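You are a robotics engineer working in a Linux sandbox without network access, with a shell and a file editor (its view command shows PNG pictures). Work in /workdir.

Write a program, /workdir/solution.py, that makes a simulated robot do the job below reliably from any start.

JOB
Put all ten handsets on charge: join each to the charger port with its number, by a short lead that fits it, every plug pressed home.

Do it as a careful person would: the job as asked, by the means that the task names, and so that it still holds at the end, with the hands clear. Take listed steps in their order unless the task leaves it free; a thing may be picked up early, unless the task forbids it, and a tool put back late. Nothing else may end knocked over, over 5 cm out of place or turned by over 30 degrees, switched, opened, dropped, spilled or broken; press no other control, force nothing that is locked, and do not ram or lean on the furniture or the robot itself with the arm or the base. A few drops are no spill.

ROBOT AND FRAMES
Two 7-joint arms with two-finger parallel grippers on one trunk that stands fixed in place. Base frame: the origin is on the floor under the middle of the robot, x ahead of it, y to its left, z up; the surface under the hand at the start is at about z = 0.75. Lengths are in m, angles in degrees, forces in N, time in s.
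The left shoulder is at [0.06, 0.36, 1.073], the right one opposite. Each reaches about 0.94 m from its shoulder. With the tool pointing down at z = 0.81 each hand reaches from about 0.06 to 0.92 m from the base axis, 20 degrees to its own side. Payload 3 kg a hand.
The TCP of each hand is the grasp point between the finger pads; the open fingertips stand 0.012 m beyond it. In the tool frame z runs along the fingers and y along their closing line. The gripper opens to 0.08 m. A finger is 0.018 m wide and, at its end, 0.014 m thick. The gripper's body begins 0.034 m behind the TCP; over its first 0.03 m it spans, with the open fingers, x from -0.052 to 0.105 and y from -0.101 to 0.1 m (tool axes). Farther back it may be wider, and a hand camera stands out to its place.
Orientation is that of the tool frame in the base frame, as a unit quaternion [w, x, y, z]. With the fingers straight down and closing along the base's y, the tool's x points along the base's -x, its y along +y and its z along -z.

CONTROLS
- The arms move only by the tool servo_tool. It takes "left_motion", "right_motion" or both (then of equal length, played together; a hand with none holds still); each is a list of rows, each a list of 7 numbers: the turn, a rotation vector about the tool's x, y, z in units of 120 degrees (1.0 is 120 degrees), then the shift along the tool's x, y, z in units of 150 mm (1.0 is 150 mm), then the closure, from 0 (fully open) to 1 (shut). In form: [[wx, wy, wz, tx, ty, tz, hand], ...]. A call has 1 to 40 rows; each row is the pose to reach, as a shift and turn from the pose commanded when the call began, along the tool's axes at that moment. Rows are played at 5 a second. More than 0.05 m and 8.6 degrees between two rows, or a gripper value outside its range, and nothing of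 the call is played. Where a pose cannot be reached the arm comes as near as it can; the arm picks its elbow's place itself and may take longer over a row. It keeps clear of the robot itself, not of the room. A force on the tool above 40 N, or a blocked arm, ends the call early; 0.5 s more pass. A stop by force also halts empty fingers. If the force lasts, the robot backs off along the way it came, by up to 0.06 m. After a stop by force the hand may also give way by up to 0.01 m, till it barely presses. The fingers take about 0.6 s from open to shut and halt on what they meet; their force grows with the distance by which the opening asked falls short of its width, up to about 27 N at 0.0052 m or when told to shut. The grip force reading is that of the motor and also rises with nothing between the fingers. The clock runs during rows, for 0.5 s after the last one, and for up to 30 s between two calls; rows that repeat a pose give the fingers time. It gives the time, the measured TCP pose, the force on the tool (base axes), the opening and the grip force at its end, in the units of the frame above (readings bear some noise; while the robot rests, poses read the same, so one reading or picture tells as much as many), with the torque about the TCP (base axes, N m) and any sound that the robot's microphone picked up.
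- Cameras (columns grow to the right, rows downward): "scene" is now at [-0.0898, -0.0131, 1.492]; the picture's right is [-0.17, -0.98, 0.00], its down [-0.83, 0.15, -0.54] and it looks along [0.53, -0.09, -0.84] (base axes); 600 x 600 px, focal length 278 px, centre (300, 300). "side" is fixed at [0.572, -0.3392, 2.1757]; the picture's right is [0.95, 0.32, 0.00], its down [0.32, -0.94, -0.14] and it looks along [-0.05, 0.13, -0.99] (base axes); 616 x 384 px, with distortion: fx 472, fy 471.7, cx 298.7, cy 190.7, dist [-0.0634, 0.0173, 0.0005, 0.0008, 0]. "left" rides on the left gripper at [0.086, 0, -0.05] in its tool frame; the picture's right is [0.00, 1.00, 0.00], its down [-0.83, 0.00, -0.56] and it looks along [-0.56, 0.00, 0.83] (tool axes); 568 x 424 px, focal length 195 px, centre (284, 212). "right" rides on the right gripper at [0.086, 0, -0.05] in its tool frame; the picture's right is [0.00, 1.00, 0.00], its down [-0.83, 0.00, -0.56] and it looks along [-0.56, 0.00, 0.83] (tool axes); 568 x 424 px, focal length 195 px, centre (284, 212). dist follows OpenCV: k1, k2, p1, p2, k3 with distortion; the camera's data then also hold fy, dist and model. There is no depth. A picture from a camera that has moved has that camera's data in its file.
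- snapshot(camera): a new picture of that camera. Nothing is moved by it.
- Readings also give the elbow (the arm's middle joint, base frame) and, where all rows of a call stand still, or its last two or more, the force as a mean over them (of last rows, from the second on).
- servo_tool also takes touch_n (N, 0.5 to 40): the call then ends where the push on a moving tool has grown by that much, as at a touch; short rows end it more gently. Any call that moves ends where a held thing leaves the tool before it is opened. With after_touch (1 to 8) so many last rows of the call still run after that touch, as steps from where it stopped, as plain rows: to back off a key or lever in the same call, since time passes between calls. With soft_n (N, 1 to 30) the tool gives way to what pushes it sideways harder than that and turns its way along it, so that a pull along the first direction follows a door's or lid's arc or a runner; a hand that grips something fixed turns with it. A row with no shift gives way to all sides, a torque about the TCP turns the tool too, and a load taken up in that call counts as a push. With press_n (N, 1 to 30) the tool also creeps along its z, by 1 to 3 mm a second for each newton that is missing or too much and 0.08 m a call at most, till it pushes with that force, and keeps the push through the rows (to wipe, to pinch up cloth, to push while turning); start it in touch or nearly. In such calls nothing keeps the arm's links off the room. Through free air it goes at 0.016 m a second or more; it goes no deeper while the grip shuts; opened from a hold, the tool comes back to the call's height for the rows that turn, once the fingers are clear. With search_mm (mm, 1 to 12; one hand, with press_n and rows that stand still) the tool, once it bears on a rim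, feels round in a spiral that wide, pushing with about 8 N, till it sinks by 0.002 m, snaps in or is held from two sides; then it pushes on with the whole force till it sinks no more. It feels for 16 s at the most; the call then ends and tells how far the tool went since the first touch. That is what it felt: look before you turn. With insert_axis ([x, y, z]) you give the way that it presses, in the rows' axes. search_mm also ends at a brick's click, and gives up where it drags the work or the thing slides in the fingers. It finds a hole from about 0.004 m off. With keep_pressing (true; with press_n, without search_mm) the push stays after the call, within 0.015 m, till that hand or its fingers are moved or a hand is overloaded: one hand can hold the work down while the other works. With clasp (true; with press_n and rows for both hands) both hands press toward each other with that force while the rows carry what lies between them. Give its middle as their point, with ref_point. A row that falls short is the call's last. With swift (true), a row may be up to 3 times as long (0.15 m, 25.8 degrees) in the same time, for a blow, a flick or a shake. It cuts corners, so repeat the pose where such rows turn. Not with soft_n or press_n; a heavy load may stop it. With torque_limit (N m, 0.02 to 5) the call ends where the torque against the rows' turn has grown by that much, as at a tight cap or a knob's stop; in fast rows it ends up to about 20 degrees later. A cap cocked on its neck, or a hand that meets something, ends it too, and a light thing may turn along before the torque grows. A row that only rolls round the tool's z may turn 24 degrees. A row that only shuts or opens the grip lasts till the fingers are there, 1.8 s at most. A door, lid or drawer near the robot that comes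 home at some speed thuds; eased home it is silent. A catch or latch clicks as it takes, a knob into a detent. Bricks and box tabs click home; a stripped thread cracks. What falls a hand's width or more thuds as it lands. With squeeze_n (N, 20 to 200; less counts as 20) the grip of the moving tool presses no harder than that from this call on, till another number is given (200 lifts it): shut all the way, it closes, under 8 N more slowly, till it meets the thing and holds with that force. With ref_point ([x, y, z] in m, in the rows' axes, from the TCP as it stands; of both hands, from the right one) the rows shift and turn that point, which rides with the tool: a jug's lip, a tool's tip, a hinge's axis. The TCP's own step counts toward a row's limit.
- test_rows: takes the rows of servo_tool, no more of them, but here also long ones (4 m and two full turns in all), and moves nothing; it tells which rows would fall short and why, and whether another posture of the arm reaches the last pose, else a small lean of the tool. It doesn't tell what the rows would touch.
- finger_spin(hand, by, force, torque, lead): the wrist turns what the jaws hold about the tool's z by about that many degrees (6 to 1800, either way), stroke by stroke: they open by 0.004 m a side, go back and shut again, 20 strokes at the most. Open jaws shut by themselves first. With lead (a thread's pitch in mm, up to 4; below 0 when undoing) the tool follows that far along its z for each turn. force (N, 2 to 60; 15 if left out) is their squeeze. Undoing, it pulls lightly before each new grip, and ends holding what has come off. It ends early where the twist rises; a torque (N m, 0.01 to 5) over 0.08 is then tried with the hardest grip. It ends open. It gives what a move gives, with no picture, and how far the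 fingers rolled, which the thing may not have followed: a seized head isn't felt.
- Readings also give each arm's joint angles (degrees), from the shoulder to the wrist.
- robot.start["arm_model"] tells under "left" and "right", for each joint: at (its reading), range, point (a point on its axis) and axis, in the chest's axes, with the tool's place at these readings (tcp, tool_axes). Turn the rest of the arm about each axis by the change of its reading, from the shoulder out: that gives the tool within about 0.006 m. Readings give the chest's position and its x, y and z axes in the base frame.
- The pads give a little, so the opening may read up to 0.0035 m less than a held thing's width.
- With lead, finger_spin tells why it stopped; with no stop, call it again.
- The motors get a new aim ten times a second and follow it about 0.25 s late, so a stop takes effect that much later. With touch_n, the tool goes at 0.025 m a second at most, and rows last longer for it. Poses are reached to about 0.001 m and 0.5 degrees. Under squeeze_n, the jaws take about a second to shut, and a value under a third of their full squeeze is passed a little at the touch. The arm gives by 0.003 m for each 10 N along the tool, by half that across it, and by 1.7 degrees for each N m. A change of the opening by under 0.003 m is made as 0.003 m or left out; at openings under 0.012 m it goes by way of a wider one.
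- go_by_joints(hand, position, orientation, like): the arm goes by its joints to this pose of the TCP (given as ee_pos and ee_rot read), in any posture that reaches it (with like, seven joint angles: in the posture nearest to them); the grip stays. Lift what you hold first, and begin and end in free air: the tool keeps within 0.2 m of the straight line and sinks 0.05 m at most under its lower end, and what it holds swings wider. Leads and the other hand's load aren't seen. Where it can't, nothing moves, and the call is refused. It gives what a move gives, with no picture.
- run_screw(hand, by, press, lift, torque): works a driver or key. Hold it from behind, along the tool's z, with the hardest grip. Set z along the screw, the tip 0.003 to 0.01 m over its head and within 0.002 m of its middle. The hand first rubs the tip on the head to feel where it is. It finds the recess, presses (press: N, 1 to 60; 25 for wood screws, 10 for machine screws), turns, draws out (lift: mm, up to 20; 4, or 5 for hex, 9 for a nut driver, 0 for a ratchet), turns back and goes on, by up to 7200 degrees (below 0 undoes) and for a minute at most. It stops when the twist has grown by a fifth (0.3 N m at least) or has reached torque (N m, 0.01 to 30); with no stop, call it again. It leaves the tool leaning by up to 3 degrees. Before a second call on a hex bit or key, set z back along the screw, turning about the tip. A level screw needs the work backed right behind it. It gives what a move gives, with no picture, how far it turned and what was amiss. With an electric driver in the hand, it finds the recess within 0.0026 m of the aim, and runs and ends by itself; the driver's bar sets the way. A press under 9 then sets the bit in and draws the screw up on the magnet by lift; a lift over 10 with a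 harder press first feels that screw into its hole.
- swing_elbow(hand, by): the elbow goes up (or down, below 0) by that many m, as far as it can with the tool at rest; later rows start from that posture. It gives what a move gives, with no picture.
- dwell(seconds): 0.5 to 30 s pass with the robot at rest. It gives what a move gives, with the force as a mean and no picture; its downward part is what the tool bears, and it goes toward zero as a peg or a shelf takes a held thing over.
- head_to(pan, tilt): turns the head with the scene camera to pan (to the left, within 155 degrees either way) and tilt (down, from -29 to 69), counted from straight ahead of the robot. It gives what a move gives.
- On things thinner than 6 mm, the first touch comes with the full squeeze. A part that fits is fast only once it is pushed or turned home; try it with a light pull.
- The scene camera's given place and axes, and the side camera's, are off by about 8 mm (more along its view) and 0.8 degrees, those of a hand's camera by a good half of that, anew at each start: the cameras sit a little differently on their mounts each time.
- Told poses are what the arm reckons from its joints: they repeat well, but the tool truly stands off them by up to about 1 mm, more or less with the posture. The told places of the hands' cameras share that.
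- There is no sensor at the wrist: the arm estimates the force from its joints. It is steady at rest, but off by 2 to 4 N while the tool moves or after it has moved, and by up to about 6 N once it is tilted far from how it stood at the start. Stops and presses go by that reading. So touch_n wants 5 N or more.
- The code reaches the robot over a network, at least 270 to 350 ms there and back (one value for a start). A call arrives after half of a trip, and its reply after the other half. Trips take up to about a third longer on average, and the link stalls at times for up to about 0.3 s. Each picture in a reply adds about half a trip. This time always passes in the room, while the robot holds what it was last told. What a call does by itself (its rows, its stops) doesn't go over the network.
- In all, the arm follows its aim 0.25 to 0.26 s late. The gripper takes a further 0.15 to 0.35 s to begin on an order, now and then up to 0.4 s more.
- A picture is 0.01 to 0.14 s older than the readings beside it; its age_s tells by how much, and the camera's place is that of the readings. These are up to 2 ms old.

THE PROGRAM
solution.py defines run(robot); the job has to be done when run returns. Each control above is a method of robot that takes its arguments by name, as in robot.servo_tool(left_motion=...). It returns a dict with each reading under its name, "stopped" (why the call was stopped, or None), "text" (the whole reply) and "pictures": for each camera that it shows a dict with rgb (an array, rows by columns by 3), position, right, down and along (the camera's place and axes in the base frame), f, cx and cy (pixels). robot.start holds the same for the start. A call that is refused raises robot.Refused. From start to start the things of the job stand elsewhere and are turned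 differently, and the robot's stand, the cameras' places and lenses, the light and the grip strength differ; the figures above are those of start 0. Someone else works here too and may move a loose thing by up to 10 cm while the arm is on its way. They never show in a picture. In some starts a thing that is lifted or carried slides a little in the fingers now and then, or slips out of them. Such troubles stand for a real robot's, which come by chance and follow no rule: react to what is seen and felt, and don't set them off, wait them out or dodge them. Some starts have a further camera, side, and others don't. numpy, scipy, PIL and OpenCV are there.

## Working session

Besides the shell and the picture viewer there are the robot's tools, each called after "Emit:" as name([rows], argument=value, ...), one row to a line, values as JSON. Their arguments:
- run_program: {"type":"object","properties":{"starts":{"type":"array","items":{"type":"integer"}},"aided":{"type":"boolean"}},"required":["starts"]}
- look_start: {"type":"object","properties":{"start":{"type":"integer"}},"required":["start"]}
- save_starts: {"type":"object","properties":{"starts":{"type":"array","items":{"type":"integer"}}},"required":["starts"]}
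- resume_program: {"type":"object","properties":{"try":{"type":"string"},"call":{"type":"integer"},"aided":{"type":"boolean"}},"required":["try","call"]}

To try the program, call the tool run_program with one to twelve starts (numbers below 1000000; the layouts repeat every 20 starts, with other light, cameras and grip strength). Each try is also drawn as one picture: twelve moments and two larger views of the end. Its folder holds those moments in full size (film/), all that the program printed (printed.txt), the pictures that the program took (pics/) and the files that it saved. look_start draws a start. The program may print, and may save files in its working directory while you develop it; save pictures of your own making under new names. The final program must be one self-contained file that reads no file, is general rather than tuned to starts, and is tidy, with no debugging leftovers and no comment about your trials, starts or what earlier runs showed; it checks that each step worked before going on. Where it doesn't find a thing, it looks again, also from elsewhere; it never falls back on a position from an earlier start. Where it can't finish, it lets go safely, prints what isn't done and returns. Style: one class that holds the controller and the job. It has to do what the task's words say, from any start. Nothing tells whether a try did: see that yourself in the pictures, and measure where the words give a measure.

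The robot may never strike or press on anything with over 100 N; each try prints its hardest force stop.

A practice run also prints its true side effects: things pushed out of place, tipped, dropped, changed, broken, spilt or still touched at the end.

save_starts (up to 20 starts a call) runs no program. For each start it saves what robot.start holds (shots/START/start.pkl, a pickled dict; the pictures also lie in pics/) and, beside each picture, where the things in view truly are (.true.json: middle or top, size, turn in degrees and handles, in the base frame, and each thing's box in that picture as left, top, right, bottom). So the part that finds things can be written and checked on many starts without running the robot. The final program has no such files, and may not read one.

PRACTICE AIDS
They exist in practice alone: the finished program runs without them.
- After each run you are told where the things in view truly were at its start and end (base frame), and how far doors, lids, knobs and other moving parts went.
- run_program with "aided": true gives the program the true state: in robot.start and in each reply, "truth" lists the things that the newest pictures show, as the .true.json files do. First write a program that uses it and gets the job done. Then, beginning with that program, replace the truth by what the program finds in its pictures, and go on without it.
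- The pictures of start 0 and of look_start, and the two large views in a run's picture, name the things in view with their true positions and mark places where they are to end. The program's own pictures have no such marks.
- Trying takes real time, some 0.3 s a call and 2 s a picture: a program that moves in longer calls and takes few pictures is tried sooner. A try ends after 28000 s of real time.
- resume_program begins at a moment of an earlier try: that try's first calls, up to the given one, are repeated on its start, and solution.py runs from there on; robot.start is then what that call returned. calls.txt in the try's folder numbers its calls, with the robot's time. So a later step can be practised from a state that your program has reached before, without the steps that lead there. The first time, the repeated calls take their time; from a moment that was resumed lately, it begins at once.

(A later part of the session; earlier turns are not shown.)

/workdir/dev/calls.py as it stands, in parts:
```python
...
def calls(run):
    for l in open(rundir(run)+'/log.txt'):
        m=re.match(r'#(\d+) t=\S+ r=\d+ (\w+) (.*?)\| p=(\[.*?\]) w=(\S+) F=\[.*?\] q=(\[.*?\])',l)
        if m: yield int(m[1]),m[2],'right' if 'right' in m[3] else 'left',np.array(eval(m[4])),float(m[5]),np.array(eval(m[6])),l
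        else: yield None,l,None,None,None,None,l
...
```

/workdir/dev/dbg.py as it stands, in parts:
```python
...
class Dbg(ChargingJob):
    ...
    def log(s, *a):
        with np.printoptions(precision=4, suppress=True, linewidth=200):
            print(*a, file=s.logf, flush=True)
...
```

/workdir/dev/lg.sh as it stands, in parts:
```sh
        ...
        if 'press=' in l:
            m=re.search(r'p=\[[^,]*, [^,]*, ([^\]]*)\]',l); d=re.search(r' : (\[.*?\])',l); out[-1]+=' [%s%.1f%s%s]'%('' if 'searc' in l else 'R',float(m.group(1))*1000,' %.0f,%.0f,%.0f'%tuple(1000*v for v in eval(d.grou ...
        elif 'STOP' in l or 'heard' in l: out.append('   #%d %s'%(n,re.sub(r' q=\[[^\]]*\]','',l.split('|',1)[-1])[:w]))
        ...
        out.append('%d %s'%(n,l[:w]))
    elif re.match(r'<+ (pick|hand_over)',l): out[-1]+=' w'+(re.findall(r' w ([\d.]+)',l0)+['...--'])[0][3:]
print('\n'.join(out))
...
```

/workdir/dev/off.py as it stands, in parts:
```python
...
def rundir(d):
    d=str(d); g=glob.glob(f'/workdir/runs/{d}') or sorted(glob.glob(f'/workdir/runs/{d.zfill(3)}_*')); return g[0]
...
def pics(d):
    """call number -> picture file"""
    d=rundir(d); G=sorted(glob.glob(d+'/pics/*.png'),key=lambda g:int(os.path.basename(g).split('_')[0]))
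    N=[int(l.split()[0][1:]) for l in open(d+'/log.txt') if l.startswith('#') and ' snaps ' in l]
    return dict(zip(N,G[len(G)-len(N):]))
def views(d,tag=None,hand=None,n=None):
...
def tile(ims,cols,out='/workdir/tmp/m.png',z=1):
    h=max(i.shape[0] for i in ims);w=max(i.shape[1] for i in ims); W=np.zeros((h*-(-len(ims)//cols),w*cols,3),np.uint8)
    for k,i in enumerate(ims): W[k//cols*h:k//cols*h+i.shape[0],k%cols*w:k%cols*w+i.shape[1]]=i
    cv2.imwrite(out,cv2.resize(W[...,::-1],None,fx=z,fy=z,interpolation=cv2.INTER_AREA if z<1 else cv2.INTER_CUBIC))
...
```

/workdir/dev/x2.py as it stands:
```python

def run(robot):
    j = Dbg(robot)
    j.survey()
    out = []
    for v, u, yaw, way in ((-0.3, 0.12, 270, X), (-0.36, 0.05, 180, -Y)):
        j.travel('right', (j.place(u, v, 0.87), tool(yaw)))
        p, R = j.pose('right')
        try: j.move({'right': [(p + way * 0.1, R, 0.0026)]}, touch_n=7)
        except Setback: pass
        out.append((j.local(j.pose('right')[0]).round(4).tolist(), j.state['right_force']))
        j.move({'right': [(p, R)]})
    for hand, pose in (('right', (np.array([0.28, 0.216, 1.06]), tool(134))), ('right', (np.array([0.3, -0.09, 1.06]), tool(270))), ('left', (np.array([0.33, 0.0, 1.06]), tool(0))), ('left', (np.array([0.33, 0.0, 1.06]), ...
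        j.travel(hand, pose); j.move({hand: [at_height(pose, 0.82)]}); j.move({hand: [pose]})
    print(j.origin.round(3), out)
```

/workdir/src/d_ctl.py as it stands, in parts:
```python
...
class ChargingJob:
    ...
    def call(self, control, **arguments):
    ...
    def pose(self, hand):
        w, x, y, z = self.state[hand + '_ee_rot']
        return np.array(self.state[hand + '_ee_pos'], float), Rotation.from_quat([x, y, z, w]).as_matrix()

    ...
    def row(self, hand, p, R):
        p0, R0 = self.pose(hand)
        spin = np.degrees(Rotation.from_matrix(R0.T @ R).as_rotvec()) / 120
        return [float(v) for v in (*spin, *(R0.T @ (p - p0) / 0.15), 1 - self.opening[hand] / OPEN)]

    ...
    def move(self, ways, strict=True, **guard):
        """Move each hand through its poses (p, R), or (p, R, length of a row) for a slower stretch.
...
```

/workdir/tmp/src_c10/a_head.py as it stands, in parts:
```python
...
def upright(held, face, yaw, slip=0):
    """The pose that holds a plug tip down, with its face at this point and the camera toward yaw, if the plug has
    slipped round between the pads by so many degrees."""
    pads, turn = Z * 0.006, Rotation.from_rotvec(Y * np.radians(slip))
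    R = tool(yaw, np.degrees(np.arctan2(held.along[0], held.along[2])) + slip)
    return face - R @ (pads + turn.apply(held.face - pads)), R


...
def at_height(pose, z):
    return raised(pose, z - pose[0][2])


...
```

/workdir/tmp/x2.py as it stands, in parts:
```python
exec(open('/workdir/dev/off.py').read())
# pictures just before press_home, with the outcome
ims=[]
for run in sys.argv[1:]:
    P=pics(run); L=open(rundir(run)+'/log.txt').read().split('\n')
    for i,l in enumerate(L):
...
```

View /workdir/tmp/m.png

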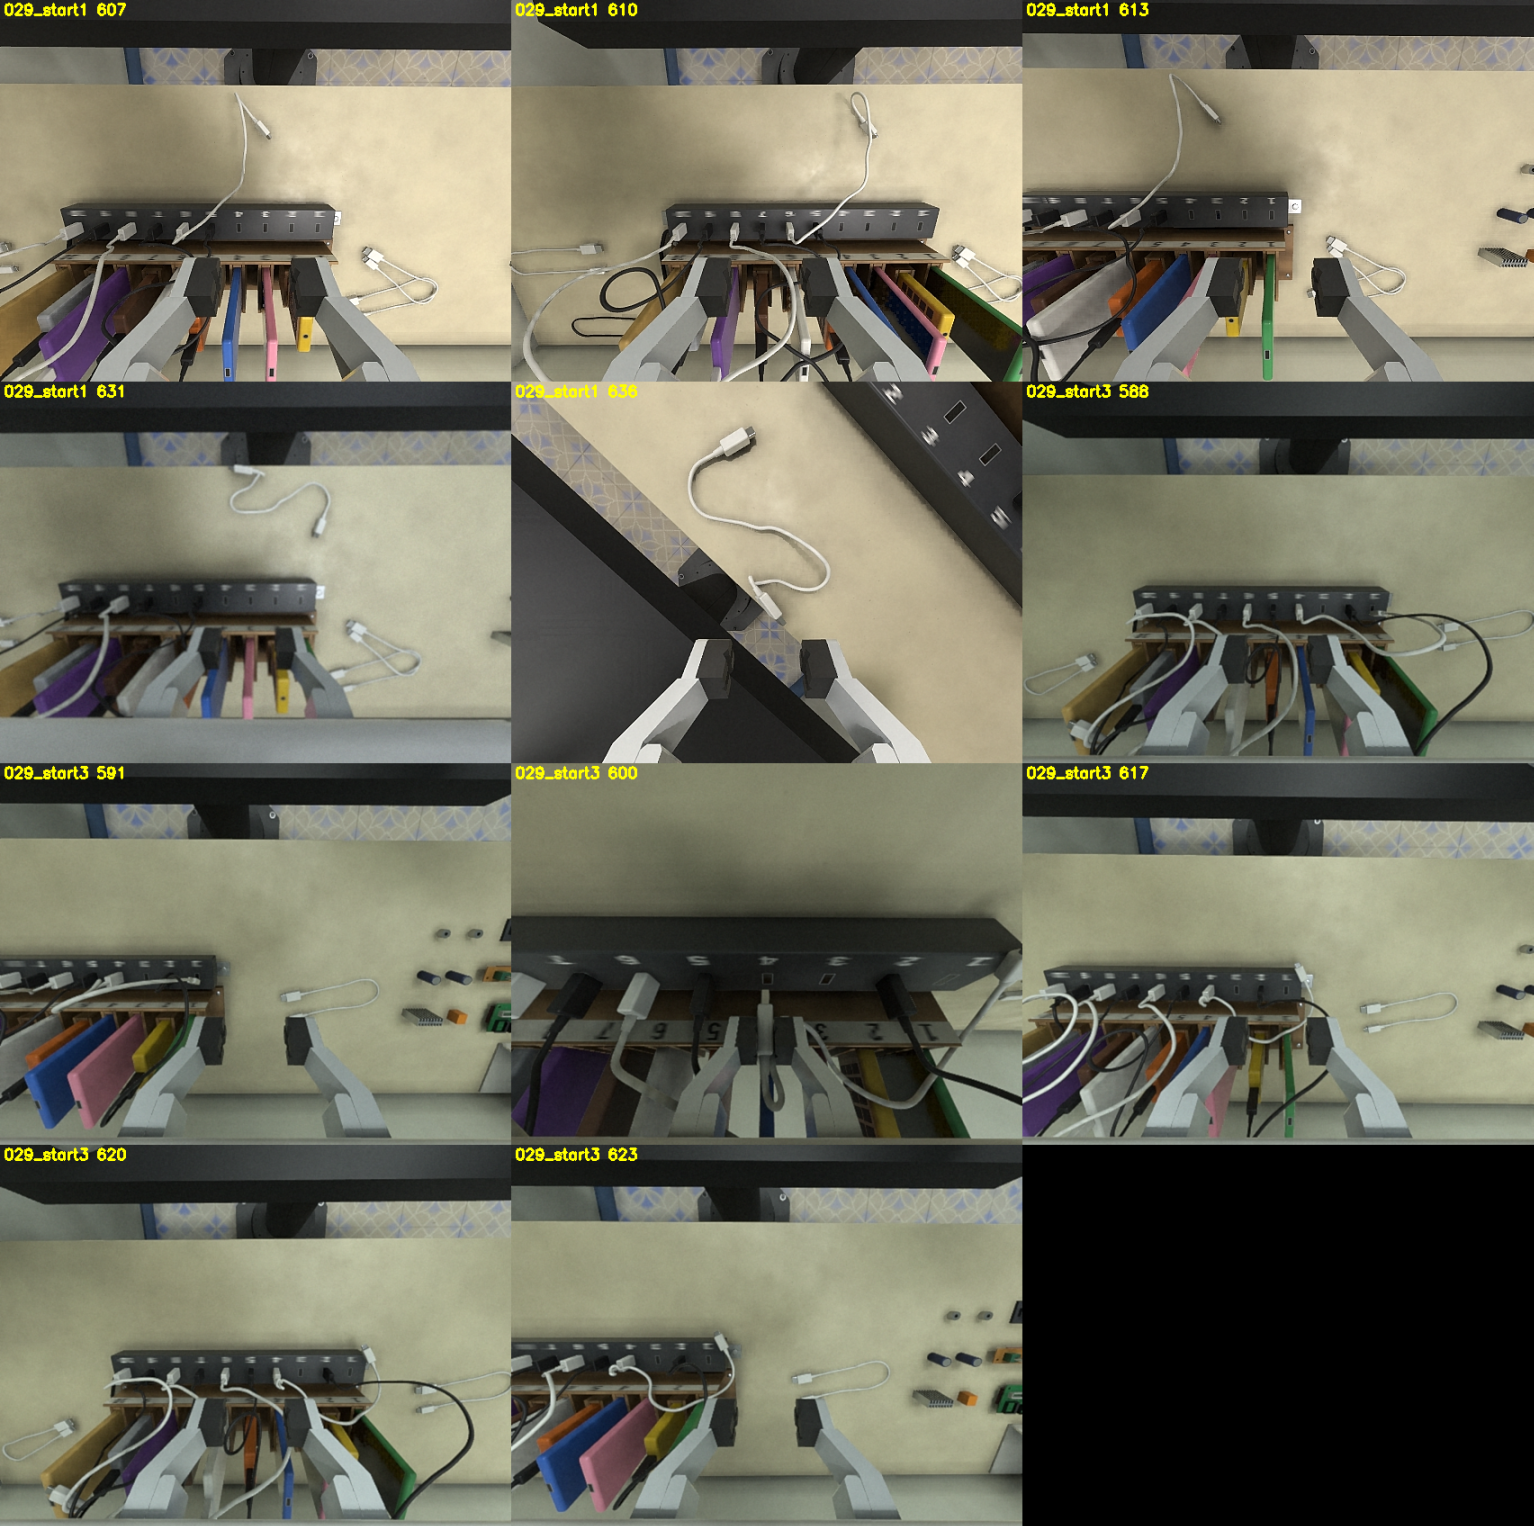

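```bash
cd /workdir; cat tmp/x2.py; cat > tmp/y2.py <<'E'
exec(open('/workdir/dev/off.py').read())
# outcome table of white insertions, with crops
rows=[]; ims=[]
for run in sys.argv[1:]:
    L=open(rundir(run)+'/log.txt').read().split('\n'); P=pics(run)
    for i,l in enumerate(L):
        m=re.match(r'>+ press_home \[right \[\s*(\S+)\s+(\S+)\s+0.902\s*\] (\d+)',l)
        if not m: continue
        hole=np.array([float(m[1]),float(m[2]),0.902]); n=int(L[i+1].split()[0][1:])
        pk=[x for x in L[:i] if re.match(r'<+ pick',x)][-1]; ho=[x for x in L[:i] if re.match(r'<+ hand_over',x)][-1]
        res=[]
        for x in L[i+2:i+30]:
            if not x.startswith('#'): break
            if 'press=' in x:
                p=np.array(eval(re.search(r'p=(\[.*?\])',x)[1])); d=re.search(r' : (\[.*?\])',x)
                res.append('%s%s%s%s'%('' if 'searc' in x else 'R',np.round((p-hole)*1000,1),np.round(np.array(eval(d[1]))*1000).astype(int) if d else '','+' if 'snap' in x else ''))
        st=pickle.load(open(sorted(f for f in glob.glob(rundir(run)+'/s*.pkl') if int(f[-8:-4])<n)[-1],'rb')); h=st['held']['right']
        print(run[2:],n,m[3],'w',re.findall(r'w ([\d.]+)',pk)[0][3:],re.findall(r'w ([\d.]+)',ho)[0][3:],'f',np.round(h.face[[0,2]]*1000,1),*res[:3])
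        im=cv2.imread(P[n])[...,::-1][175:345,224:344]; im=cv2.resize(im,None,fx=1.6,fy=1.6,interpolation=cv2.INTER_CUBIC)
        cv2.putText(im,'%s %d %s'%(run[9:],n,'ok' if '+' in res[0] else 'BAD' if '+' not in ''.join(res) else 'late'),(2,14),0,0.5,(255,255,0),2); ims.append(im)
tile(ims[:32],8)
E
python3 tmp/y2.py 029_start1 029_start12 029_start3 029_start4 029_start19 029_start9
```

```text
exec(open('/workdir/dev/off.py').read())
# pictures just before press_home, with the outcome
ims=[]
for run in sys.argv[1:]:
    P=pics(run); L=open(rundir(run)+'/log.txt').read().split('\n')
    for i,l in enumerate(L):
        if l.lstrip('>').startswith(' press_home') and l.startswith('>'):
            n=int(L[i+1].split()[0][1:]); k=i+2; res=''
            while k<len(L) and L[k].startswith('#') and (' servo ' in L[k]):
                if 'press=' in L[k]: res+='S' if 'snap' in L[k] else 'n'
                if 'S' in res: break
                k+=1
            w=L[i+2].split('w=')[1][:6] if 'w=' in L[i+2] else ''
            im=cv2.imread(P[n])[...,::-1][185:335,214:354].copy(); im=cv2.resize(im,None,fx=1.5,fy=1.5,interpolation=cv2.INTER_CUBIC)
            cv2.putText(im,'%s:%d %s %s'%(run.split('start')[1],n,w[3:],res),(4,16),0,0.55,(255,255,0) if 'S' in res else (255,0,0),2); ims.append((l.split('[')[1][:4],im))
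tile([i for h,i in ims if h=='left'],9,'/workdir/tmp/m.png'); tile([i for h,i in ims if h=='righ'],8,'/workdir/tmp/m2.png')
9_start1 166 270 w 109 112 f [-0.3 22.3] [-3.3 -4.1 28.5][-4 -4 -5] [-0.8  2.8 24.3][-1  4 -6] R[ 0.2 -1.7 20.7]
9_start1 232 270 w 112 112 f [-0.1 22.8] [-1.   2.9 23.3][-1  2 -6]+
9_start1 377 270 w 122 122 f [-0.1 22.5] [-1.6 -3.1 24. ][-2 -4 -8]+
9_start1 579 270 w 109 112 f [ 0.  22.2] [-5.1 -2.8 27. ][-6 -3 -4] [-1.8  3.3 23.2][-2  4 -6] R[-0.2  0.8 22. ]
9_start1 732 270 w 109 112 f [-0.7 21.1] [-0.8 -0.7 23.9][-1 -1 -6]+
9_start1 920 270 w 112 112 f [ 0.2 22.6] [-3.3 -3.9 27.9][-3 -5 -4] [-1.7  4.5 23. ][-3  5 -7] R[-1.   2.1 14.4]
9_start1 993 180 w 061 061 f [ 0.2 22.3] [-2.6 -2.5 23.2][-2 -3 -3] R[ 0.8 -0.8 19.8]+
9_start1 1119 270 w 112 112 f [ 0.2 23.1] [-2.4 -2.6 29.8][-3 -4 -4] R[-2.5  2.5 27.1] [-0.7 -5.  27.1][-1 -6 -3]
9_start1 1420 180 w 061 061 f [-0.1 22.5] [-0.7 -1.1 20.7][-1 -2 -6]+
9_start12 163 270 w 111 111 f [ 0.  23.1] [ 0.  -2.8 25. ][ 0 -3 -7]+
9_start12 384 270 w 109 111 f [ 0.  23.2] [-5.  -4.5 28.7][-5 -5 -3] [-0.6  4.5 15.7][ -1   5 -15] [-2.9  2.3 27. ][-4  1 -3]
9_start12 519 270 w 117 121 f [-0.3 22.9] [ 0.1  0.  24.8][ 1  0 -7]+
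9_start3 164 270 w 115 118 f [-0.4 22.8] [ 0.1  0.3 25.2][ 0  0 -5]+
9_start3 288 270 w 118 120 f [ 0.9 22.9] [ 0.8  2.8 25.3][ 0  2 -6]+
9_start3 444 270 w 120 120 f [-0.2 22.3] [ 0.   0.7 24.5][ 1  0 -7]+
9_start3 689 270 w 118 120 f [-1.  22.5] [-0.7 -4.4 27. ][-1 -4 -6]+
9_start3 809 270 w 112 112 f [ 0.2 22.6] [-0.2  0.6 23.5][ 0  0 -5]+
9_start3 921 270 w 125 125 f [ 0.3 22.9] [-5.4  4.  32.4][-6  3 -2]
9_start3 1017 180 w 115 057 f [-0.8 22.6] [-7.   2.9 28.1][-6  2 -7]+
9_start4 165 270 w 122 126 f [-0.2 23.4] [-0.8 -6.9 27.8][-2 -7 -6] R[-1.6  0.4 29.8] [-0.7  6.2 23.7][-2  4 -6]
9_start4 209 180 w 061 058 f [-0.2 22.6] [-2.9  1.3 28. ][-2  2 -7]+
9_start4 338 270 w 117 112 f [ 0.2 22.3] [ 0.1  0.  24.2][ 0 -1 -6]+
9_start4 483 270 w 109 111 f [-1.1 22.9] [-0.4  0.4 25.7][-1  1 -6]+
9_start4 651 270 w 121 111 f [ 0.  22.1] [  1.5 -12.5  11.8][  1 -13 -20] [-0.1 -4.6 12.5][-1 -4  0] [-4.2  2.  13. ][-5  0  0]
9_start4 693 180 w 061 060 f [-0.1 22.5] [ 0.4 -2.8 28.9][ 0 -3 -2] R[ 2.3 -2.1 26.8] [-0.9 -2.9 26.3][ 0 -3 -3]
9_start4 796 270 w 109 112 f [-0.1 23.4] [-2.4 -2.1 27.2][-3 -2 -4] R[-0.9  1.1 22.1]+
9_start4 910 270 w 122 126 f [-0.7 22.3] [-1.1 -1.2 30.1][-2 -1 -5] R[-0.8  0.8 28.9]
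9_start4 947 180 w 060 058 f [-0.2 23.2] [ 0.8  0.6 29.3][ 1  1 -6]+
9_start19 190 270 w 106 110 f [-0.5 22.9] [ 0.1 -0.2 24. ][ 0  0 -6]+
9_start19 322 270 w 115 119 f [ 0.8 21.7] [ 0.1  1.6 25. ][-1  0 -6]+
9_start19 451 270 w 106 110 f [-0.3 22.5] [-0.6  0.6 24.5][ 0  1 -8]+
9_start19 749 270 w 106 110 f [-0.6 23.6] [-0.4 -1.  25.4][-1 -1 -6]+
9_start19 821 270 w 119 121 f [ 0.1 22.8] [ 0.  -0.3 26.2][ 0  0 -5]+
9_start19 929 270 w 121 124 f [-0.4 22.7] [-3.8  6.1 30.5][-4  5 -1] [-0.8 -2.3 26. ][-1 -2 -4] R[-0.4  0.7 22.3]+
9_start9 168 270 w 112 112 f [ 0.1 22.6] [-0.5 -0.4 25.2][ 0 -1 -6]+
9_start9 310 270 w 109 112 f [ 1.3 23.4] [-0.6  2.8 26.3][-1  1 -6]+
9_start9 463 270 w 109 112 f [ 2.  22.5] [ 0.   2.7 23.8][ 0  0 -5]+
9_start9 620 270 w 118 118 f [-0.4 22. ] [ 0.1 -1.  23.8][ 0 -2 -7]+
9_start9 705 270 w 109 112 f [-0.1 22.6] [-4.5  2.6 28.2][-5  2 -2] R[-3.4  2.4 23.9]+
9_start9 810 180 w 059 059 f [ 0.1 23.2] [-1.5  1.9 26.7][-1  1 -6]+
```

View /workdir/tmp/m.png

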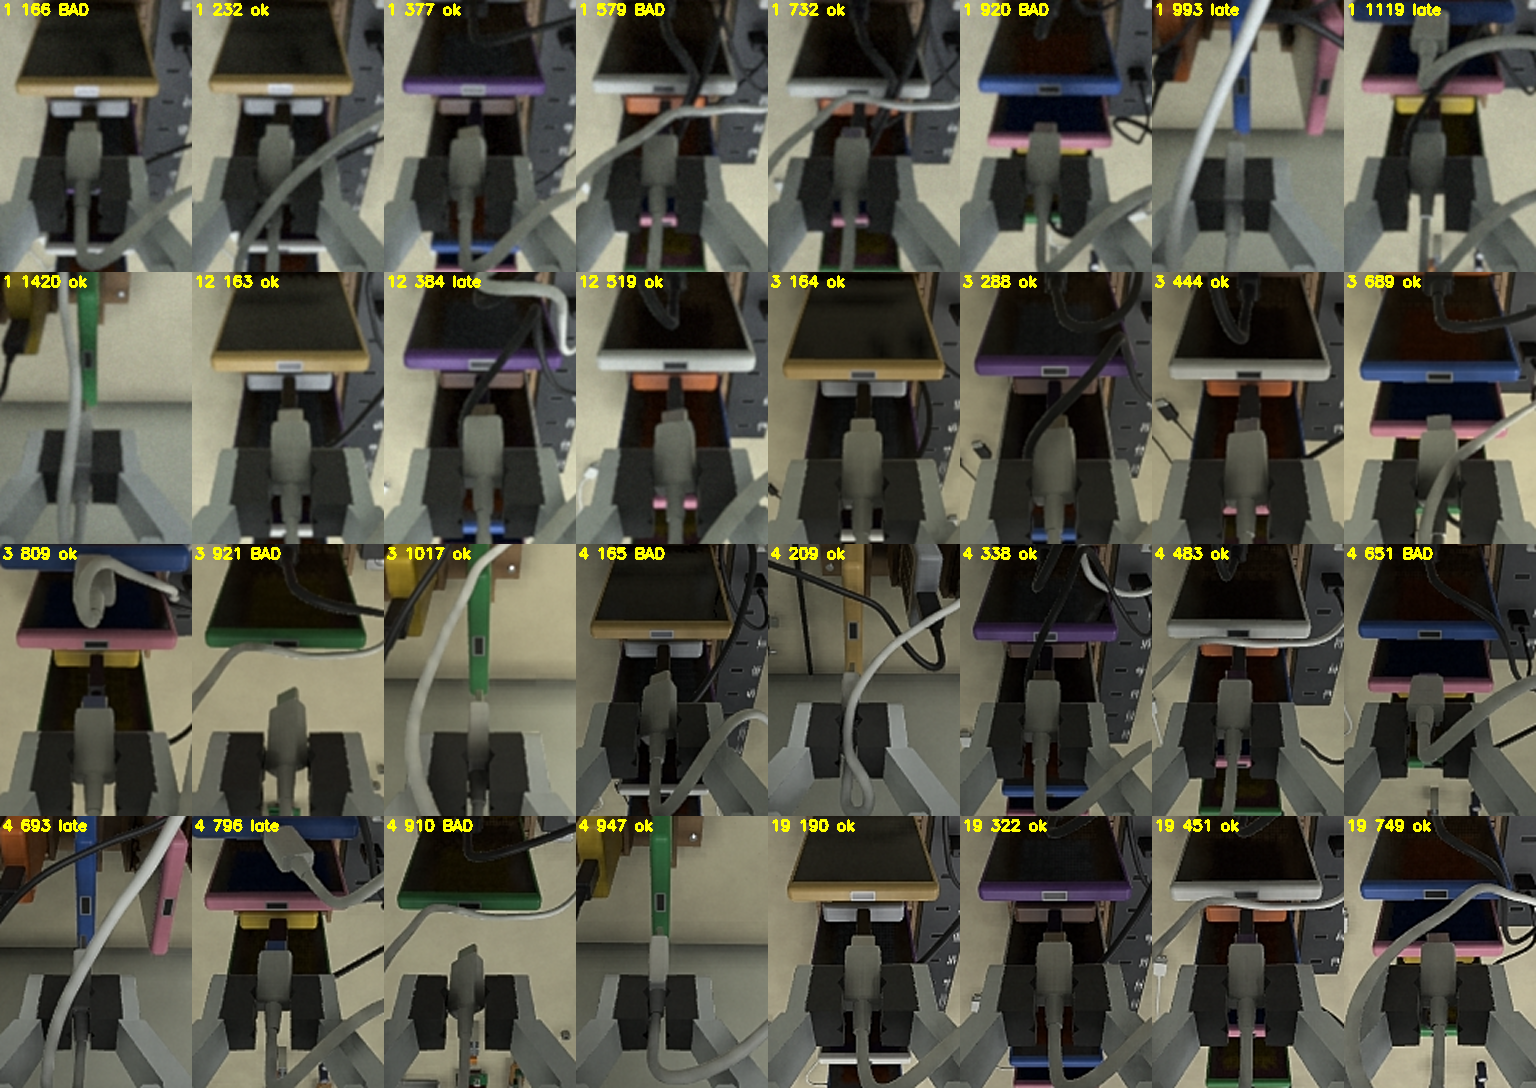

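```bash
cd /workdir; python3 - <<'E'
exec(open('/workdir/dev/off.py').read())
v=views('029_start1',n=range(140,160))[0]
for t in v.truth[:40]: print({k:x for k,x in t.items() if k!='box'})
E
sed -n '/^#160 /,/^#180 /p' runs/029_start1/log.txt | cut -c1-250; ls runs/029_start1/s01*.pkl; cat dev/mk.sh; cat dev/k1.py | head -40; sed -n 164,168p runs/029_start1/calls.txt
```

```text
{'name': 'short white lead', 'centre': [0.577, 0.189, 0.753], 'corners': [[0.62, 0.13, 0.753], [0.573, 0.242, 0.755], [0.543, 0.231, 0.753], [0.58, 0.118, 0.754]], 'top_z': 0.755}
{'name': 'wide white plug', 'centre': [0.587, 0.1, 0.754], 'size': [0.008, 0.016, 0.041], 'yaw': -139.0, 'tilt': 90, 'foot_top_z': [0.75, 0.758]}
{'name': 'narrow white plug', 'centre': [0.626, 0.114, 0.753], 'size': [0.007, 0.012, 0.036], 'yaw': -115.0, 'tilt': 90, 'foot_top_z': [0.75, 0.757]}
{'name': 'short black lead', 'centre': [0.445, -0.292, 0.887], 'corners': [[0.508, -0.286, 0.903], [0.507, -0.285, 0.914], [0.41, -0.302, 0.898], [0.414, -0.317, 0.91]], 'top_z': 0.921}
{'name': 'wide black plug', 'centre': [0.432, -0.286, 0.789], 'size': [0.008, 0.016, 0.041], 'yaw': -89.0, 'tilt': 0, 'foot_top_z': [0.769, 0.81]}
{'name': 'round-pin black plug', 'centre': [0.508, -0.286, 0.884], 'size': [0.008, 0.011, 0.041], 'yaw': -90.0, 'tilt': 0, 'foot_top_z': [0.863, 0.904]}
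{'name': 'short white lead', 'centre': [0.553, 0.194, 0.754], 'corners': [[0.593, 0.232, 0.754], [0.568, 0.246, 0.752], [0.501, 0.144, 0.754], [0.535, 0.126, 0.754]], 'top_z': 0.756}
{'name': 'wide white plug', 'centre': [0.492, 0.127, 0.754], 'size': [0.008, 0.016, 0.041], 'yaw': -133.0, 'tilt': 90, 'foot_top_z': [0.75, 0.758]}
{'name': 'narrow white plug', 'centre': [0.527, 0.111, 0.754], 'size': [0.007, 0.012, 0.036], 'yaw': -121.0, 'tilt': 89, 'foot_top_z': [0.75, 0.757]}
{'name': 'short white lead', 'centre': [0.36, -0.293, 0.777], 'corners': [[0.432, -0.324, 0.809], [0.339, -0.197, 0.755], [0.339, -0.197, 0.755], [0.347, -0.334, 0.773]], 'top_z': 0.826}
{'name': 'wide white plug', 'centre': [0.432, -0.324, 0.79], 'size': [0.008, 0.016, 0.041], 'yaw': -89.0, 'tilt': 0, 'foot_top_z': [0.769, 0.81]}
{'name': 'narrow white plug', 'centre': [0.339, -0.18, 0.755], 'size': [0.007, 0.012, 0.036], 'yaw': 179.0, 'tilt': 90, 'foot_top_z': [0.75, 0.76]}
{'name': 'short black lead', 'centre': [0.65, -0.512, 0.752], 'corners': [[0.666, -0.566, 0.752], [0.671, -0.443, 0.754], [0.629, -0.443, 0.754], [0.636, -0.568, 0.752]], 'top_z': 0.754}
{'name': 'wide black plug', 'centre': [0.629, -0.424, 0.754], 'size': [0.008, 0.016, 0.041], 'yaw': 90.0, 'tilt': 90, 'foot_top_z': [0.75, 0.758]}
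{'name': 'round-pin black plug', 'centre': [0.671, -0.424, 0.754], 'size': [0.008, 0.011, 0.041], 'yaw': -105.0, 'tilt': 90, 'foot_top_z': [0.75, 0.758]}
{'name': 'short white lead', 'centre': [0.506, -0.582, 0.752], 'corners': [[0.524, -0.638, 0.752], [0.523, -0.511, 0.753], [0.481, -0.515, 0.754], [0.497, -0.64, 0.752]], 'top_z': 0.754}
#160 t=353.6 r=379 servo right=1 | p=[0.3805, -0.2692, 0.9253] w=0.0112 F=[-1.4, 0.5, 0.6] q=[6, -7, -8, 153, 40, 67, -149] 
#161 t=355.1 r=380 servo left_=1 | p=[0.3682, -0.2475, 0.9155] w=0.0320 F=[0.6, 1.4, 1.5] q=[73, 30, -11, 124, -6, -18, 12] 
#162 t=357.1 r=382 servo left_=6 | p=[0.3374, -0.1952, 1.0204] w=0.0320 F=[-0.1, 1.3, 1.3] q=[87, 9, -23, 137, 2, -10, 4] 
#163 t=358.4 r=383 servo left_=1 | p=[0.3383, -0.1954, 1.0597] w=0.0320 F=[0.3, 1.4, 1.6] q=[106, 5, -44, 136, -2, -4, 6] 
#164 t=362.5 r=387 go_by hand=left | p=[0.3595, 0.3998, 1.4003] w=0.0320 F=[-0.4, 1.3, 0.2] q=[-5, -34, -2, 101, -1, 113, -56] 
<< hand_over None [None <held white face [-0.0003 -0.      0.0223] w 0.0112>]
#165 t=365.8 r=391 servo right=12 | p=[0.5082, -0.3247, 0.9578] w=0.0112 F=[0.1, -0.1, 2.0] q=[-9, -7, 13, 145, 2, 42, -86] 
>> press_home [right [ 0.509  -0.3241  0.902 ] 270]
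#166 t=365.8 r=392 snaps camer=right 
#167 t=367.9 r=395 servo right=4 | p=[0.5094, -0.324, 0.936] w=0.0112 F=[-1.8, -0.7, 2.4] q=[-9, -4, 13, 146, 1, 38, -86] 
#168 t=385.4 r=422 servo right=10 press=20 searc=5 | p=[0.5057, -0.3282, 0.9305] w=0.0112 F=[5.9, 0.3, 7.7] q=[-8, -4, 12, 147, 2, 36, -87]  the right : [-0.0039, -0.0043, -0.0053]
#169 t=386.4 r=424 servo right=1 | p=[0.5042, -0.3284, 0.9313] w=0.0112 F=[5.6, 1.0, 1.5] q=[-8, -4, 12, 147, 2, 36, -87] 
#170 t=387.9 r=426 servo right=3 | p=[0.5029, -0.3282, 0.9416] w=0.0112 F=[-0.4, 1.3, 0.2] q=[-8, -6, 12, 147, 2, 39, -87] 
#171 t=389.1 r=427 servo right=2 | p=[0.5092, -0.3254, 0.9366] w=0.0112 F=[0.0, 1.2, 0.7] q=[-7, -4, 10, 146, 14, 38, -98] 
#172 t=395.7 r=437 servo right=10 press=10 searc=5 | p=[0.5082, -0.3213, 0.9263] w=0.0112 F=[-2.4, -1.1, 1.2] q=[-7, -3, 10, 146, 14, 37, -98] STOP  10 (right hand): sank the right : [-0.0013, 0.0042, -0.0062]
#173 t=399.6 r=443 servo right=15 press=22 | p=[0.5092, -0.3258, 0.9227] w=0.0112 F=[-1.6, -5.2, 17.9] q=[-7, -2, 8, 146, 26, 39, -110] 
#174 t=400.6 r=444 servo right=1 | p=[0.5083, -0.3234, 0.9211] w=0.0112 F=[1.8, -1.1, -0.2] q=[-7, -2, 8, 146, 26, 39, -110] 
#175 t=402.4 r=446 servo right=5 | p=[0.5083, -0.3244, 0.9442] w=0.0112 F=[0.8, 1.1, -2.2] q=[-7, -5, 8, 145, 25, 42, -108] 
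#176 t=403.7 r=448 servo right=2 | p=[0.5093, -0.3257, 0.9358] w=0.0112 F=[0.6, 0.9, -0.6] q=[-7, -3, 8, 145, 25, 41, -109] 
#177 t=416.7 r=468 servo right=10 press=10 searc=5 | p=[0.5125, -0.3162, 0.9161] w=0.0112 F=[-4.2, -0.4, 9.7] q=[-6, 0, 8, 145, 27, 37, -108]  the right : [0.0027, 0.0088, 0.0]
#178 t=417.7 r=469 servo right=1 | p=[0.514, -0.3155, 0.9169] w=0.0112 F=[1.3, -0.2, 2.1] q=[-6, 0, 8, 145, 27, 37, -108] 
#179 t=419.7 r=472 servo right=6 | p=[0.5139, -0.3156, 0.9443] w=0.0112 F=[-0.6, -2.1, 1.1] q=[-6, -4, 8, 144, 25, 42, -106] 
!!! SETBACK in press_home the plug did not go home
> recover [<slot 10>]
#180 t=420.8 r=473 servo left_=1 | p=[0.3601, 0.3999, 1.4] w=0.0320 F=[-0.2, 0.1, 0.3] q=[-5, -34, -2, 101, -1, 113, -56] 
runs/029_start1/s0106.pkl
runs/029_start1/s0112.pkl
runs/029_start1/s0137.pkl
runs/029_start1/s0140.pkl
runs/029_start1/s0145.pkl
runs/029_start1/s0165.pkl
runs/029_start1/s0189.pkl
#!/bin/bash
# usage: dev/mk.sh dev/experiment.py [runs/X/sNNNN.pkl]  -> solution.py
cd /workdir; cat src/[a-y]_*.py dev/dbg.py $1 > solution.py
if [ -n "$2" ]; then python3 - "$2" <<'P'
import sys,base64,zlib
s=open('solution.py').read()
open('solution.py','w').write(s.replace('STATE = None','STATE = %r'%base64.b64encode(zlib.compress(open(sys.argv[1],'rb').read())).decode()))
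P
fi
python3 -m py_compile solution.py
STATE = None
def run(robot):
    j = Dbg(robot)
    import base64, zlib
    vars(j).update(pickle.loads(zlib.decompress(base64.b64decode(STATE))))
    arm = j.arms['right']
    def old(pose, chunk):
        p0 = j.pose('right'); u, v, _ = j.local(p0[0])
        aside = max(np.sign(v) * max(abs(v), 0.29), RIGHT + 0.14)
        start, via = (j.place(min(u, BACK - 0.14), aside, CARRY), p0[1]), [j.place(STRIP, aside, CARRY)]
        way = [(*at_height(p0, 0.99), 0.035)]
        for p, R in [start, *route(arm, start, via, pose, 0.035)]:
            arch = min(0.41 - np.linalg.norm((p - arm.points[0])[:2]), np.linalg.norm(p - pose[0]))
            way.append((p + Z * np.clip(arch, 0, 0.08), R, 0.04))
        if not chunk: return j.move({'right': way})
        for i in range(0, len(way), 2):
            j.move({'right': way[i:i + 2]}); j.log('   elbow', j.state['right_elbow'])
    j.held['right'] = Thing(kind='wide', face=np.array([-0.002, 0, 0.009]), along=X, width=0.0152); side = -1
    options = [(abs(u + 0.1) / 0.03 + abs(y) / 0.05, j.place(u, 0, CARRY - 0.03) * [1, 0, 1] + Y * side * y, side * 90, 45) for u, y in grid([-0.125, -0.1, -0.075], [0.06, 0.03, 0, -0.03])]
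    meet = j.plan_meeting('right', options)
    for mode, xy, yaw in (('old', (0.5012, -0.4935), 39), ('chunk', (0.5012, -0.4935), 39), ('new', (0.5012, -0.4935), 39), ('new', (0.5365, -0.4814), 60), ('new', (0.34, -0.48), 80)):
        j.log('==', mode)
        try:
            j.travel('right', (np.r_[xy, 0.82], tool(yaw)))
            j.carry_to_front('right', meet) if mode == 'new' else old(meet, mode == 'chunk')
        except Setback as e: j.log('SETBACK', e)
        j.log(j.state['text'][:300] if mode == 'old' else '')
164 362.5 s go_by_joints
165 365.8 s servo_tool
166 366.1 s snapshot
167 367.9 s servo_tool
168 385.4 s servo_tool
```

```bash
cd /workdir; cat > dev/k2.py <<'E'
STATE = None
def run(robot):
    j = Dbg(robot)
    import base64, zlib
    vars(j).update(pickle.loads(zlib.decompress(base64.b64decode(STATE))))
    slot = j.slots[9]; hand = 'right'; held = j.held[hand]
    seated = upright(held, slot.socket, j.yaw + 270)
    def truth():
        r = j.call('snapshot', camera='right')
        return [(t['centre'], t.get('tilt'), t.get('yaw')) for t in r['truth'] if t['name'].startswith('narrow') and t['centre'][2] > 0.88], [(t['name'][:8], t['centre'], t.get('tilt')) for t in r['truth'] if 'hands' in t['name'] and t['centre'][1] < -0.3]
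    def go(dx, dy, n):
        o = np.array([dx, dy, 0]) / 1000
        j.move({hand: [(seated[0] + o + Z * 0.012, seated[1], 0.006)]})
        r = j.call('servo_tool', right_motion=[j.row(hand, *j.pose(hand))] * 10, insert_axis=(-j.pose(hand)[1][2]).tolist(), press_n=n)
        j.log('RES', dx, dy, n, np.round((j.pose(hand)[0] - seated[0]) * 1000, 1), j.state['right_force'], j.snaps, truth())
    j.log('RES', truth(), seated[0], slot.socket)
    for dy in (0, -1, 1, -2, 2):
        for dx in (0, -1.2, 1.2):
            go(dx, dy, 6)
            if j.snaps: return
            j.move({hand: [(*at_height(j.pose(hand), seated[0][2] + 0.012), 0.004)]})
    go(0, 0, 20)
E
dev/mk.sh dev/k2.py runs/029_start1/s0165.pkl
```

```text
(no output)
```

Emit:
resume_program(try="029_start1", call=165, aided=true)

```text
start 1: the program ran to its end; ended at 453 s after 64 calls; force stops 0; side effects: cs lead3 b is still touched; cs lead3 is still touched; cs lead3 b does not stay where it was left; picture: runs/030_start1/film.png
truly, at the start (base frame, m): short white lead middle [0.577, 0.189, 0.753]; wide white plug middle [0.587, 0.1, 0.754], turned -139.0 degrees; narrow white plug middle [0.626, 0.114, 0.753], turned -115.0 degrees; short black lead middle [0.304, -0.416, 0.755]; wide black plug middle [0.291, -0.324, 0.754], turned 75.0 degrees; round-pin black plug middle [0.332, -0.335, 0.754], turned -113.0 degrees; short white lead middle [0.553, 0.194, 0.754]; wide white plug middle [0.492, 0.127, 0.754], turned -133.0 degrees; narrow white plug middle [0.527, 0.111, 0.754], turned -121.0 degrees; short white lead middle [0.256, 0.25, 0.752]; wide white plug middle [0.276, 0.163, 0.754], turned -64.0 degrees; narrow white plug middle [0.314, 0.182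, 0.753], turned 148.0 degrees; short black lead middle [0.65, -0.512, 0.752]; wide black plug middle [0.629, -0.424, 0.754], turned 90.0 degrees; round-pin black plug middle [0.671, -0.424, 0.754], turned -105.0 degrees; short white lead middle [0.506, -0.582, 0.752]
truly, at the end (base frame, m): short white lead middle [0.577, 0.189, 0.753]; wide white plug middle [0.587, 0.1, 0.754], turned -139.0 degrees; narrow white plug middle [0.626, 0.114, 0.753], turned -115.0 degrees; short black lead middle [0.445, -0.292, 0.887]; wide black plug middle [0.432, -0.286, 0.789], turned -89.0 degrees; short white lead middle [0.553, 0.194, 0.754]; wide white plug middle [0.492, 0.127, 0.754], turned -133.0 degrees; narrow white plug middle [0.527, 0.111, 0.754], turned -121.0 degrees; short white lead middle [0.442, -0.305, 0.899]; wide white plug middle [0.432, -0.324, 0.79], turned -89.0 degrees; narrow white plug middle [0.509, -0.323, 0.919], turned 90.0 degrees; short black lead middle [0.65, -0.512, 0.752]; wide black plug middle [0.629, -0.424, 0.754], turned 90.0 degrees; round-pin black plug middle [0.671, -0.424, 0.754], turned -105.0 degrees; short white lead middle [0.506, -0.582, 0.752]; wide white plug middle [0.48, -0.496, 0.754], turned 93.0 degrees
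```

```bash
cd /workdir; grep RES runs/030_start1/log.txt | cut -c1-220; grep -c . runs/030_start1/log.txt; tail -4 runs/030_start1/log.txt | cut -c1-250; python3 - <<'E'
exec(open('/workdir/dev/off.py').read())
P=pics('030_start1'); ims=[]
for n in P:
    im=cv2.imread(P[n])[...,::-1][175:345,224:344]; im=cv2.resize(im,None,fx=1.6,fy=1.6,interpolation=cv2.INTER_CUBIC); cv2.putText(im,str(n),(2,14),0,0.5,(255,255,0),2); ims.append(im)
tile(ims,9)
E
```

```text
RES ([([0.508, -0.324, 0.942], 0, 91.0)], []) [ 0.509  -0.3243  0.9243] [ 0.509  -0.3241  0.902 ]
RES 0 0 6 [ 0.3  0.5 11.4] [-2.2, -1.5, 4.3] 0 ([([0.509, -0.323, 0.92], 1, 91.0)], [])
RES -1.2 0 6 [-1.   0.  10.7] [-1.7, -2.1, 6.0] 0 ([([0.508, -0.323, 0.919], 1, 91.0)], [])
RES 1.2 0 6 [ 0.9  0.1 11.2] [-3.2, -2.9, 5.1] 0 ([([0.51, -0.324, 0.92], 1, 92.0)], [])
RES 0 -1 6 [ 0.4 -0.9 10.9] [-1.6, -1.2, 5.0] 0 ([([0.509, -0.324, 0.919], 1, 91.0)], [])
RES -1.2 -1 6 [-1.  -0.8 10.4] [1.0, -1.5, 5.5] 0 ([([0.508, -0.324, 0.919], 1, 91.0)], [])
RES 1.2 -1 6 [ 0.8 -1.4 11.7] [-2.9, -0.6, 5.8] 0 ([([0.51, -0.325, 0.92], 1, 91.0)], [])
RES 0 1 6 [ 0.   1.1 10.8] [0.5, -1.1, 5.5] 0 ([([0.509, -0.322, 0.919], 1, 91.0)], [])
RES -1.2 1 6 [-1.1  0.7 10.4] [1.0, -0.6, 5.5] 0 ([([0.508, -0.323, 0.919], 1, 91.0)], [])
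RES 1.2 1 6 [ 0.6  0.8 10.9] [-1.9, -0.6, 5.2] 0 ([([0.51, -0.322, 0.919], 1, 91.0)], [])
RES 0 -2 6 [ 0.3 -1.4 11.1] [-0.6, -0.8, 6.0] 0 ([([0.509, -0.325, 0.92], 1, 91.0)], [])
RES -1.2 -2 6 [-0.9 -2.6 10.9] [0.6, -0.6, 5.6] 0 ([([0.508, -0.326, 0.919], 1, 91.0)], [])
RES 1.2 -2 6 [ 0.7 -2.4 11.1] [-1.4, -1.0, 6.1] 0 ([([0.51, -0.326, 0.92], 1, 91.0)], [])
RES 0 2 6 [ 0.4  2.1 11. ] [-0.9, -2.1, 5.8] 0 ([([0.509, -0.321, 0.92], 1, 91.0)], [])
RES -1.2 2 6 [-1.1  2.1 11. ] [0.5, -1.1, 5.2] 0 ([([0.508, -0.321, 0.919], 1, 91.0)], [])
RES 1.2 2 6 [ 0.9  1.8 11.5] [-1.0, -0.8, 5.8] 0 ([([0.51, -0.322, 0.92], 1, 91.0)], [])
RES 0 0 20 [ 0.5  0.3 10.2] [-2.5, -0.9, 20.3] 0 ([([0.509, -0.323, 0.919], 1, 90.0)], [])
81
#62 t=449.6 r=185 servo right=1 | p=[0.5088, -0.3241, 0.9361] w=0.0112 F=[1.0, -0.4, 4.5] q=[-8, -4, 13, 146, 1, 38, -86] 
#63 t=452.4 r=192 servo right=10 press=20 | p=[0.5095, -0.324, 0.9345] w=0.0112 F=[-2.5, -0.9, 20.3] q=[-8, -4, 13, 146, 1, 37, -86] 
#64 t=452.4 r=193 snaps camer=right 
RES 0 0 20 [ 0.5  0.3 10.2] [-2.5, -0.9, 20.3] 0 ([([0.509, -0.323, 0.919], 1, 90.0)], [])
```

View /workdir/tmp/m.png

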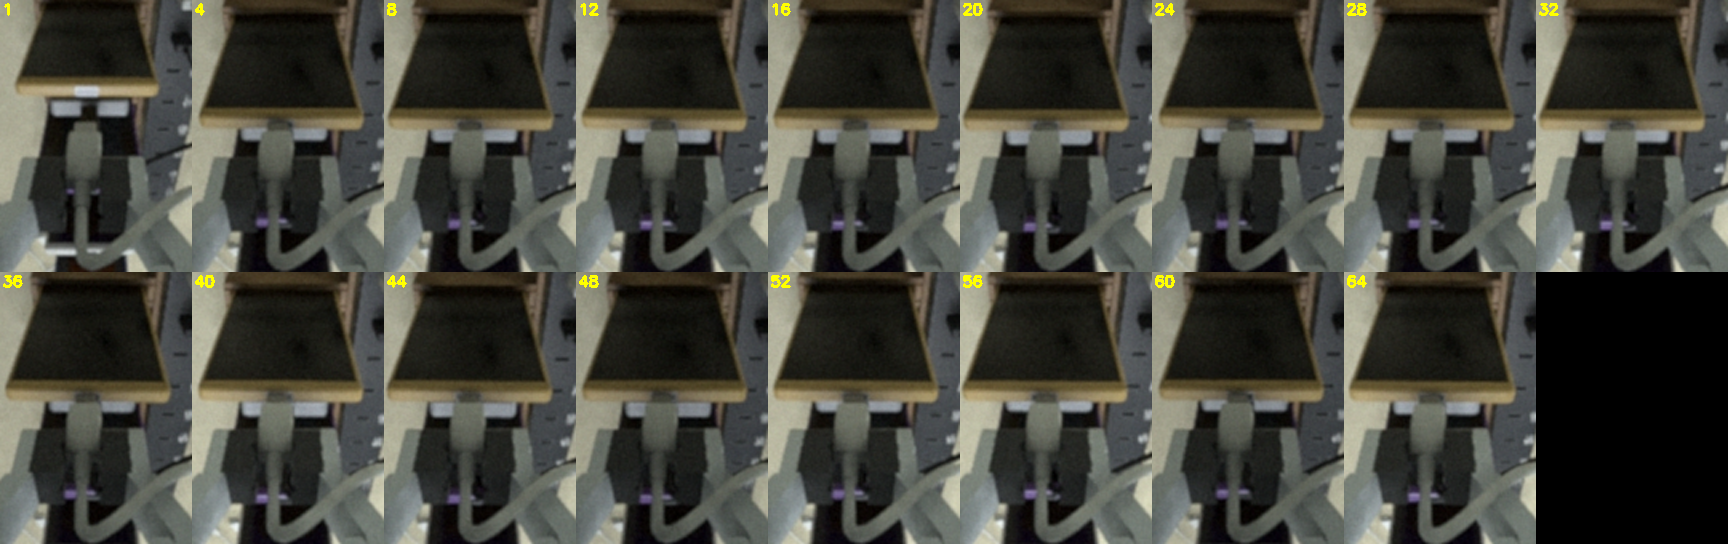

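```bash
cd /workdir; cat > tmp/y3.py <<'E'
exec(open('/workdir/dev/off.py').read())
ims=[]
for run in sys.argv[1:]:
    L=open(rundir(run)+'/log.txt').read().split('\n'); P=pics(run)
    for i,l in enumerate(L):
        m=re.match(r'>+ press_home \[right \[\s*(\S+)\s+(\S+)\s+0.902\s*\] 270',l)
        if not m: continue
        n=int(L[i+1].split()[0][1:]); w=float(L[i+2].split('w=')[1][:6]); res=''
        for x in L[i+2:i+30]:
            if not x.startswith('#'): break
            if 'press=' in x: res+='S' if 'snap' in x else 'n'
        if w<0.0116: continue
        im=cv2.imread(P[n])[...,::-1][240:320,254:314]; im=cv2.resize(im,None,fx=2.8,fy=2.8,interpolation=cv2.INTER_CUBIC)
        cv2.putText(im,'%s %d w%d %s'%(run[9:],n,w*1e4,res),(2,14),0,0.45,(255,255,0),1); ims.append((w,im))
tile([i for w,i in sorted(ims,key=lambda a:-a[0])][:36],9)
E
python3 tmp/y3.py 029_start1 029_start12 029_start3 029_start4 029_start19 029_start9 027_start6 027_start11 027_start13 027_start17 026_start10 026_start13 026_start6 026_start7
```

```text
(no output)
```

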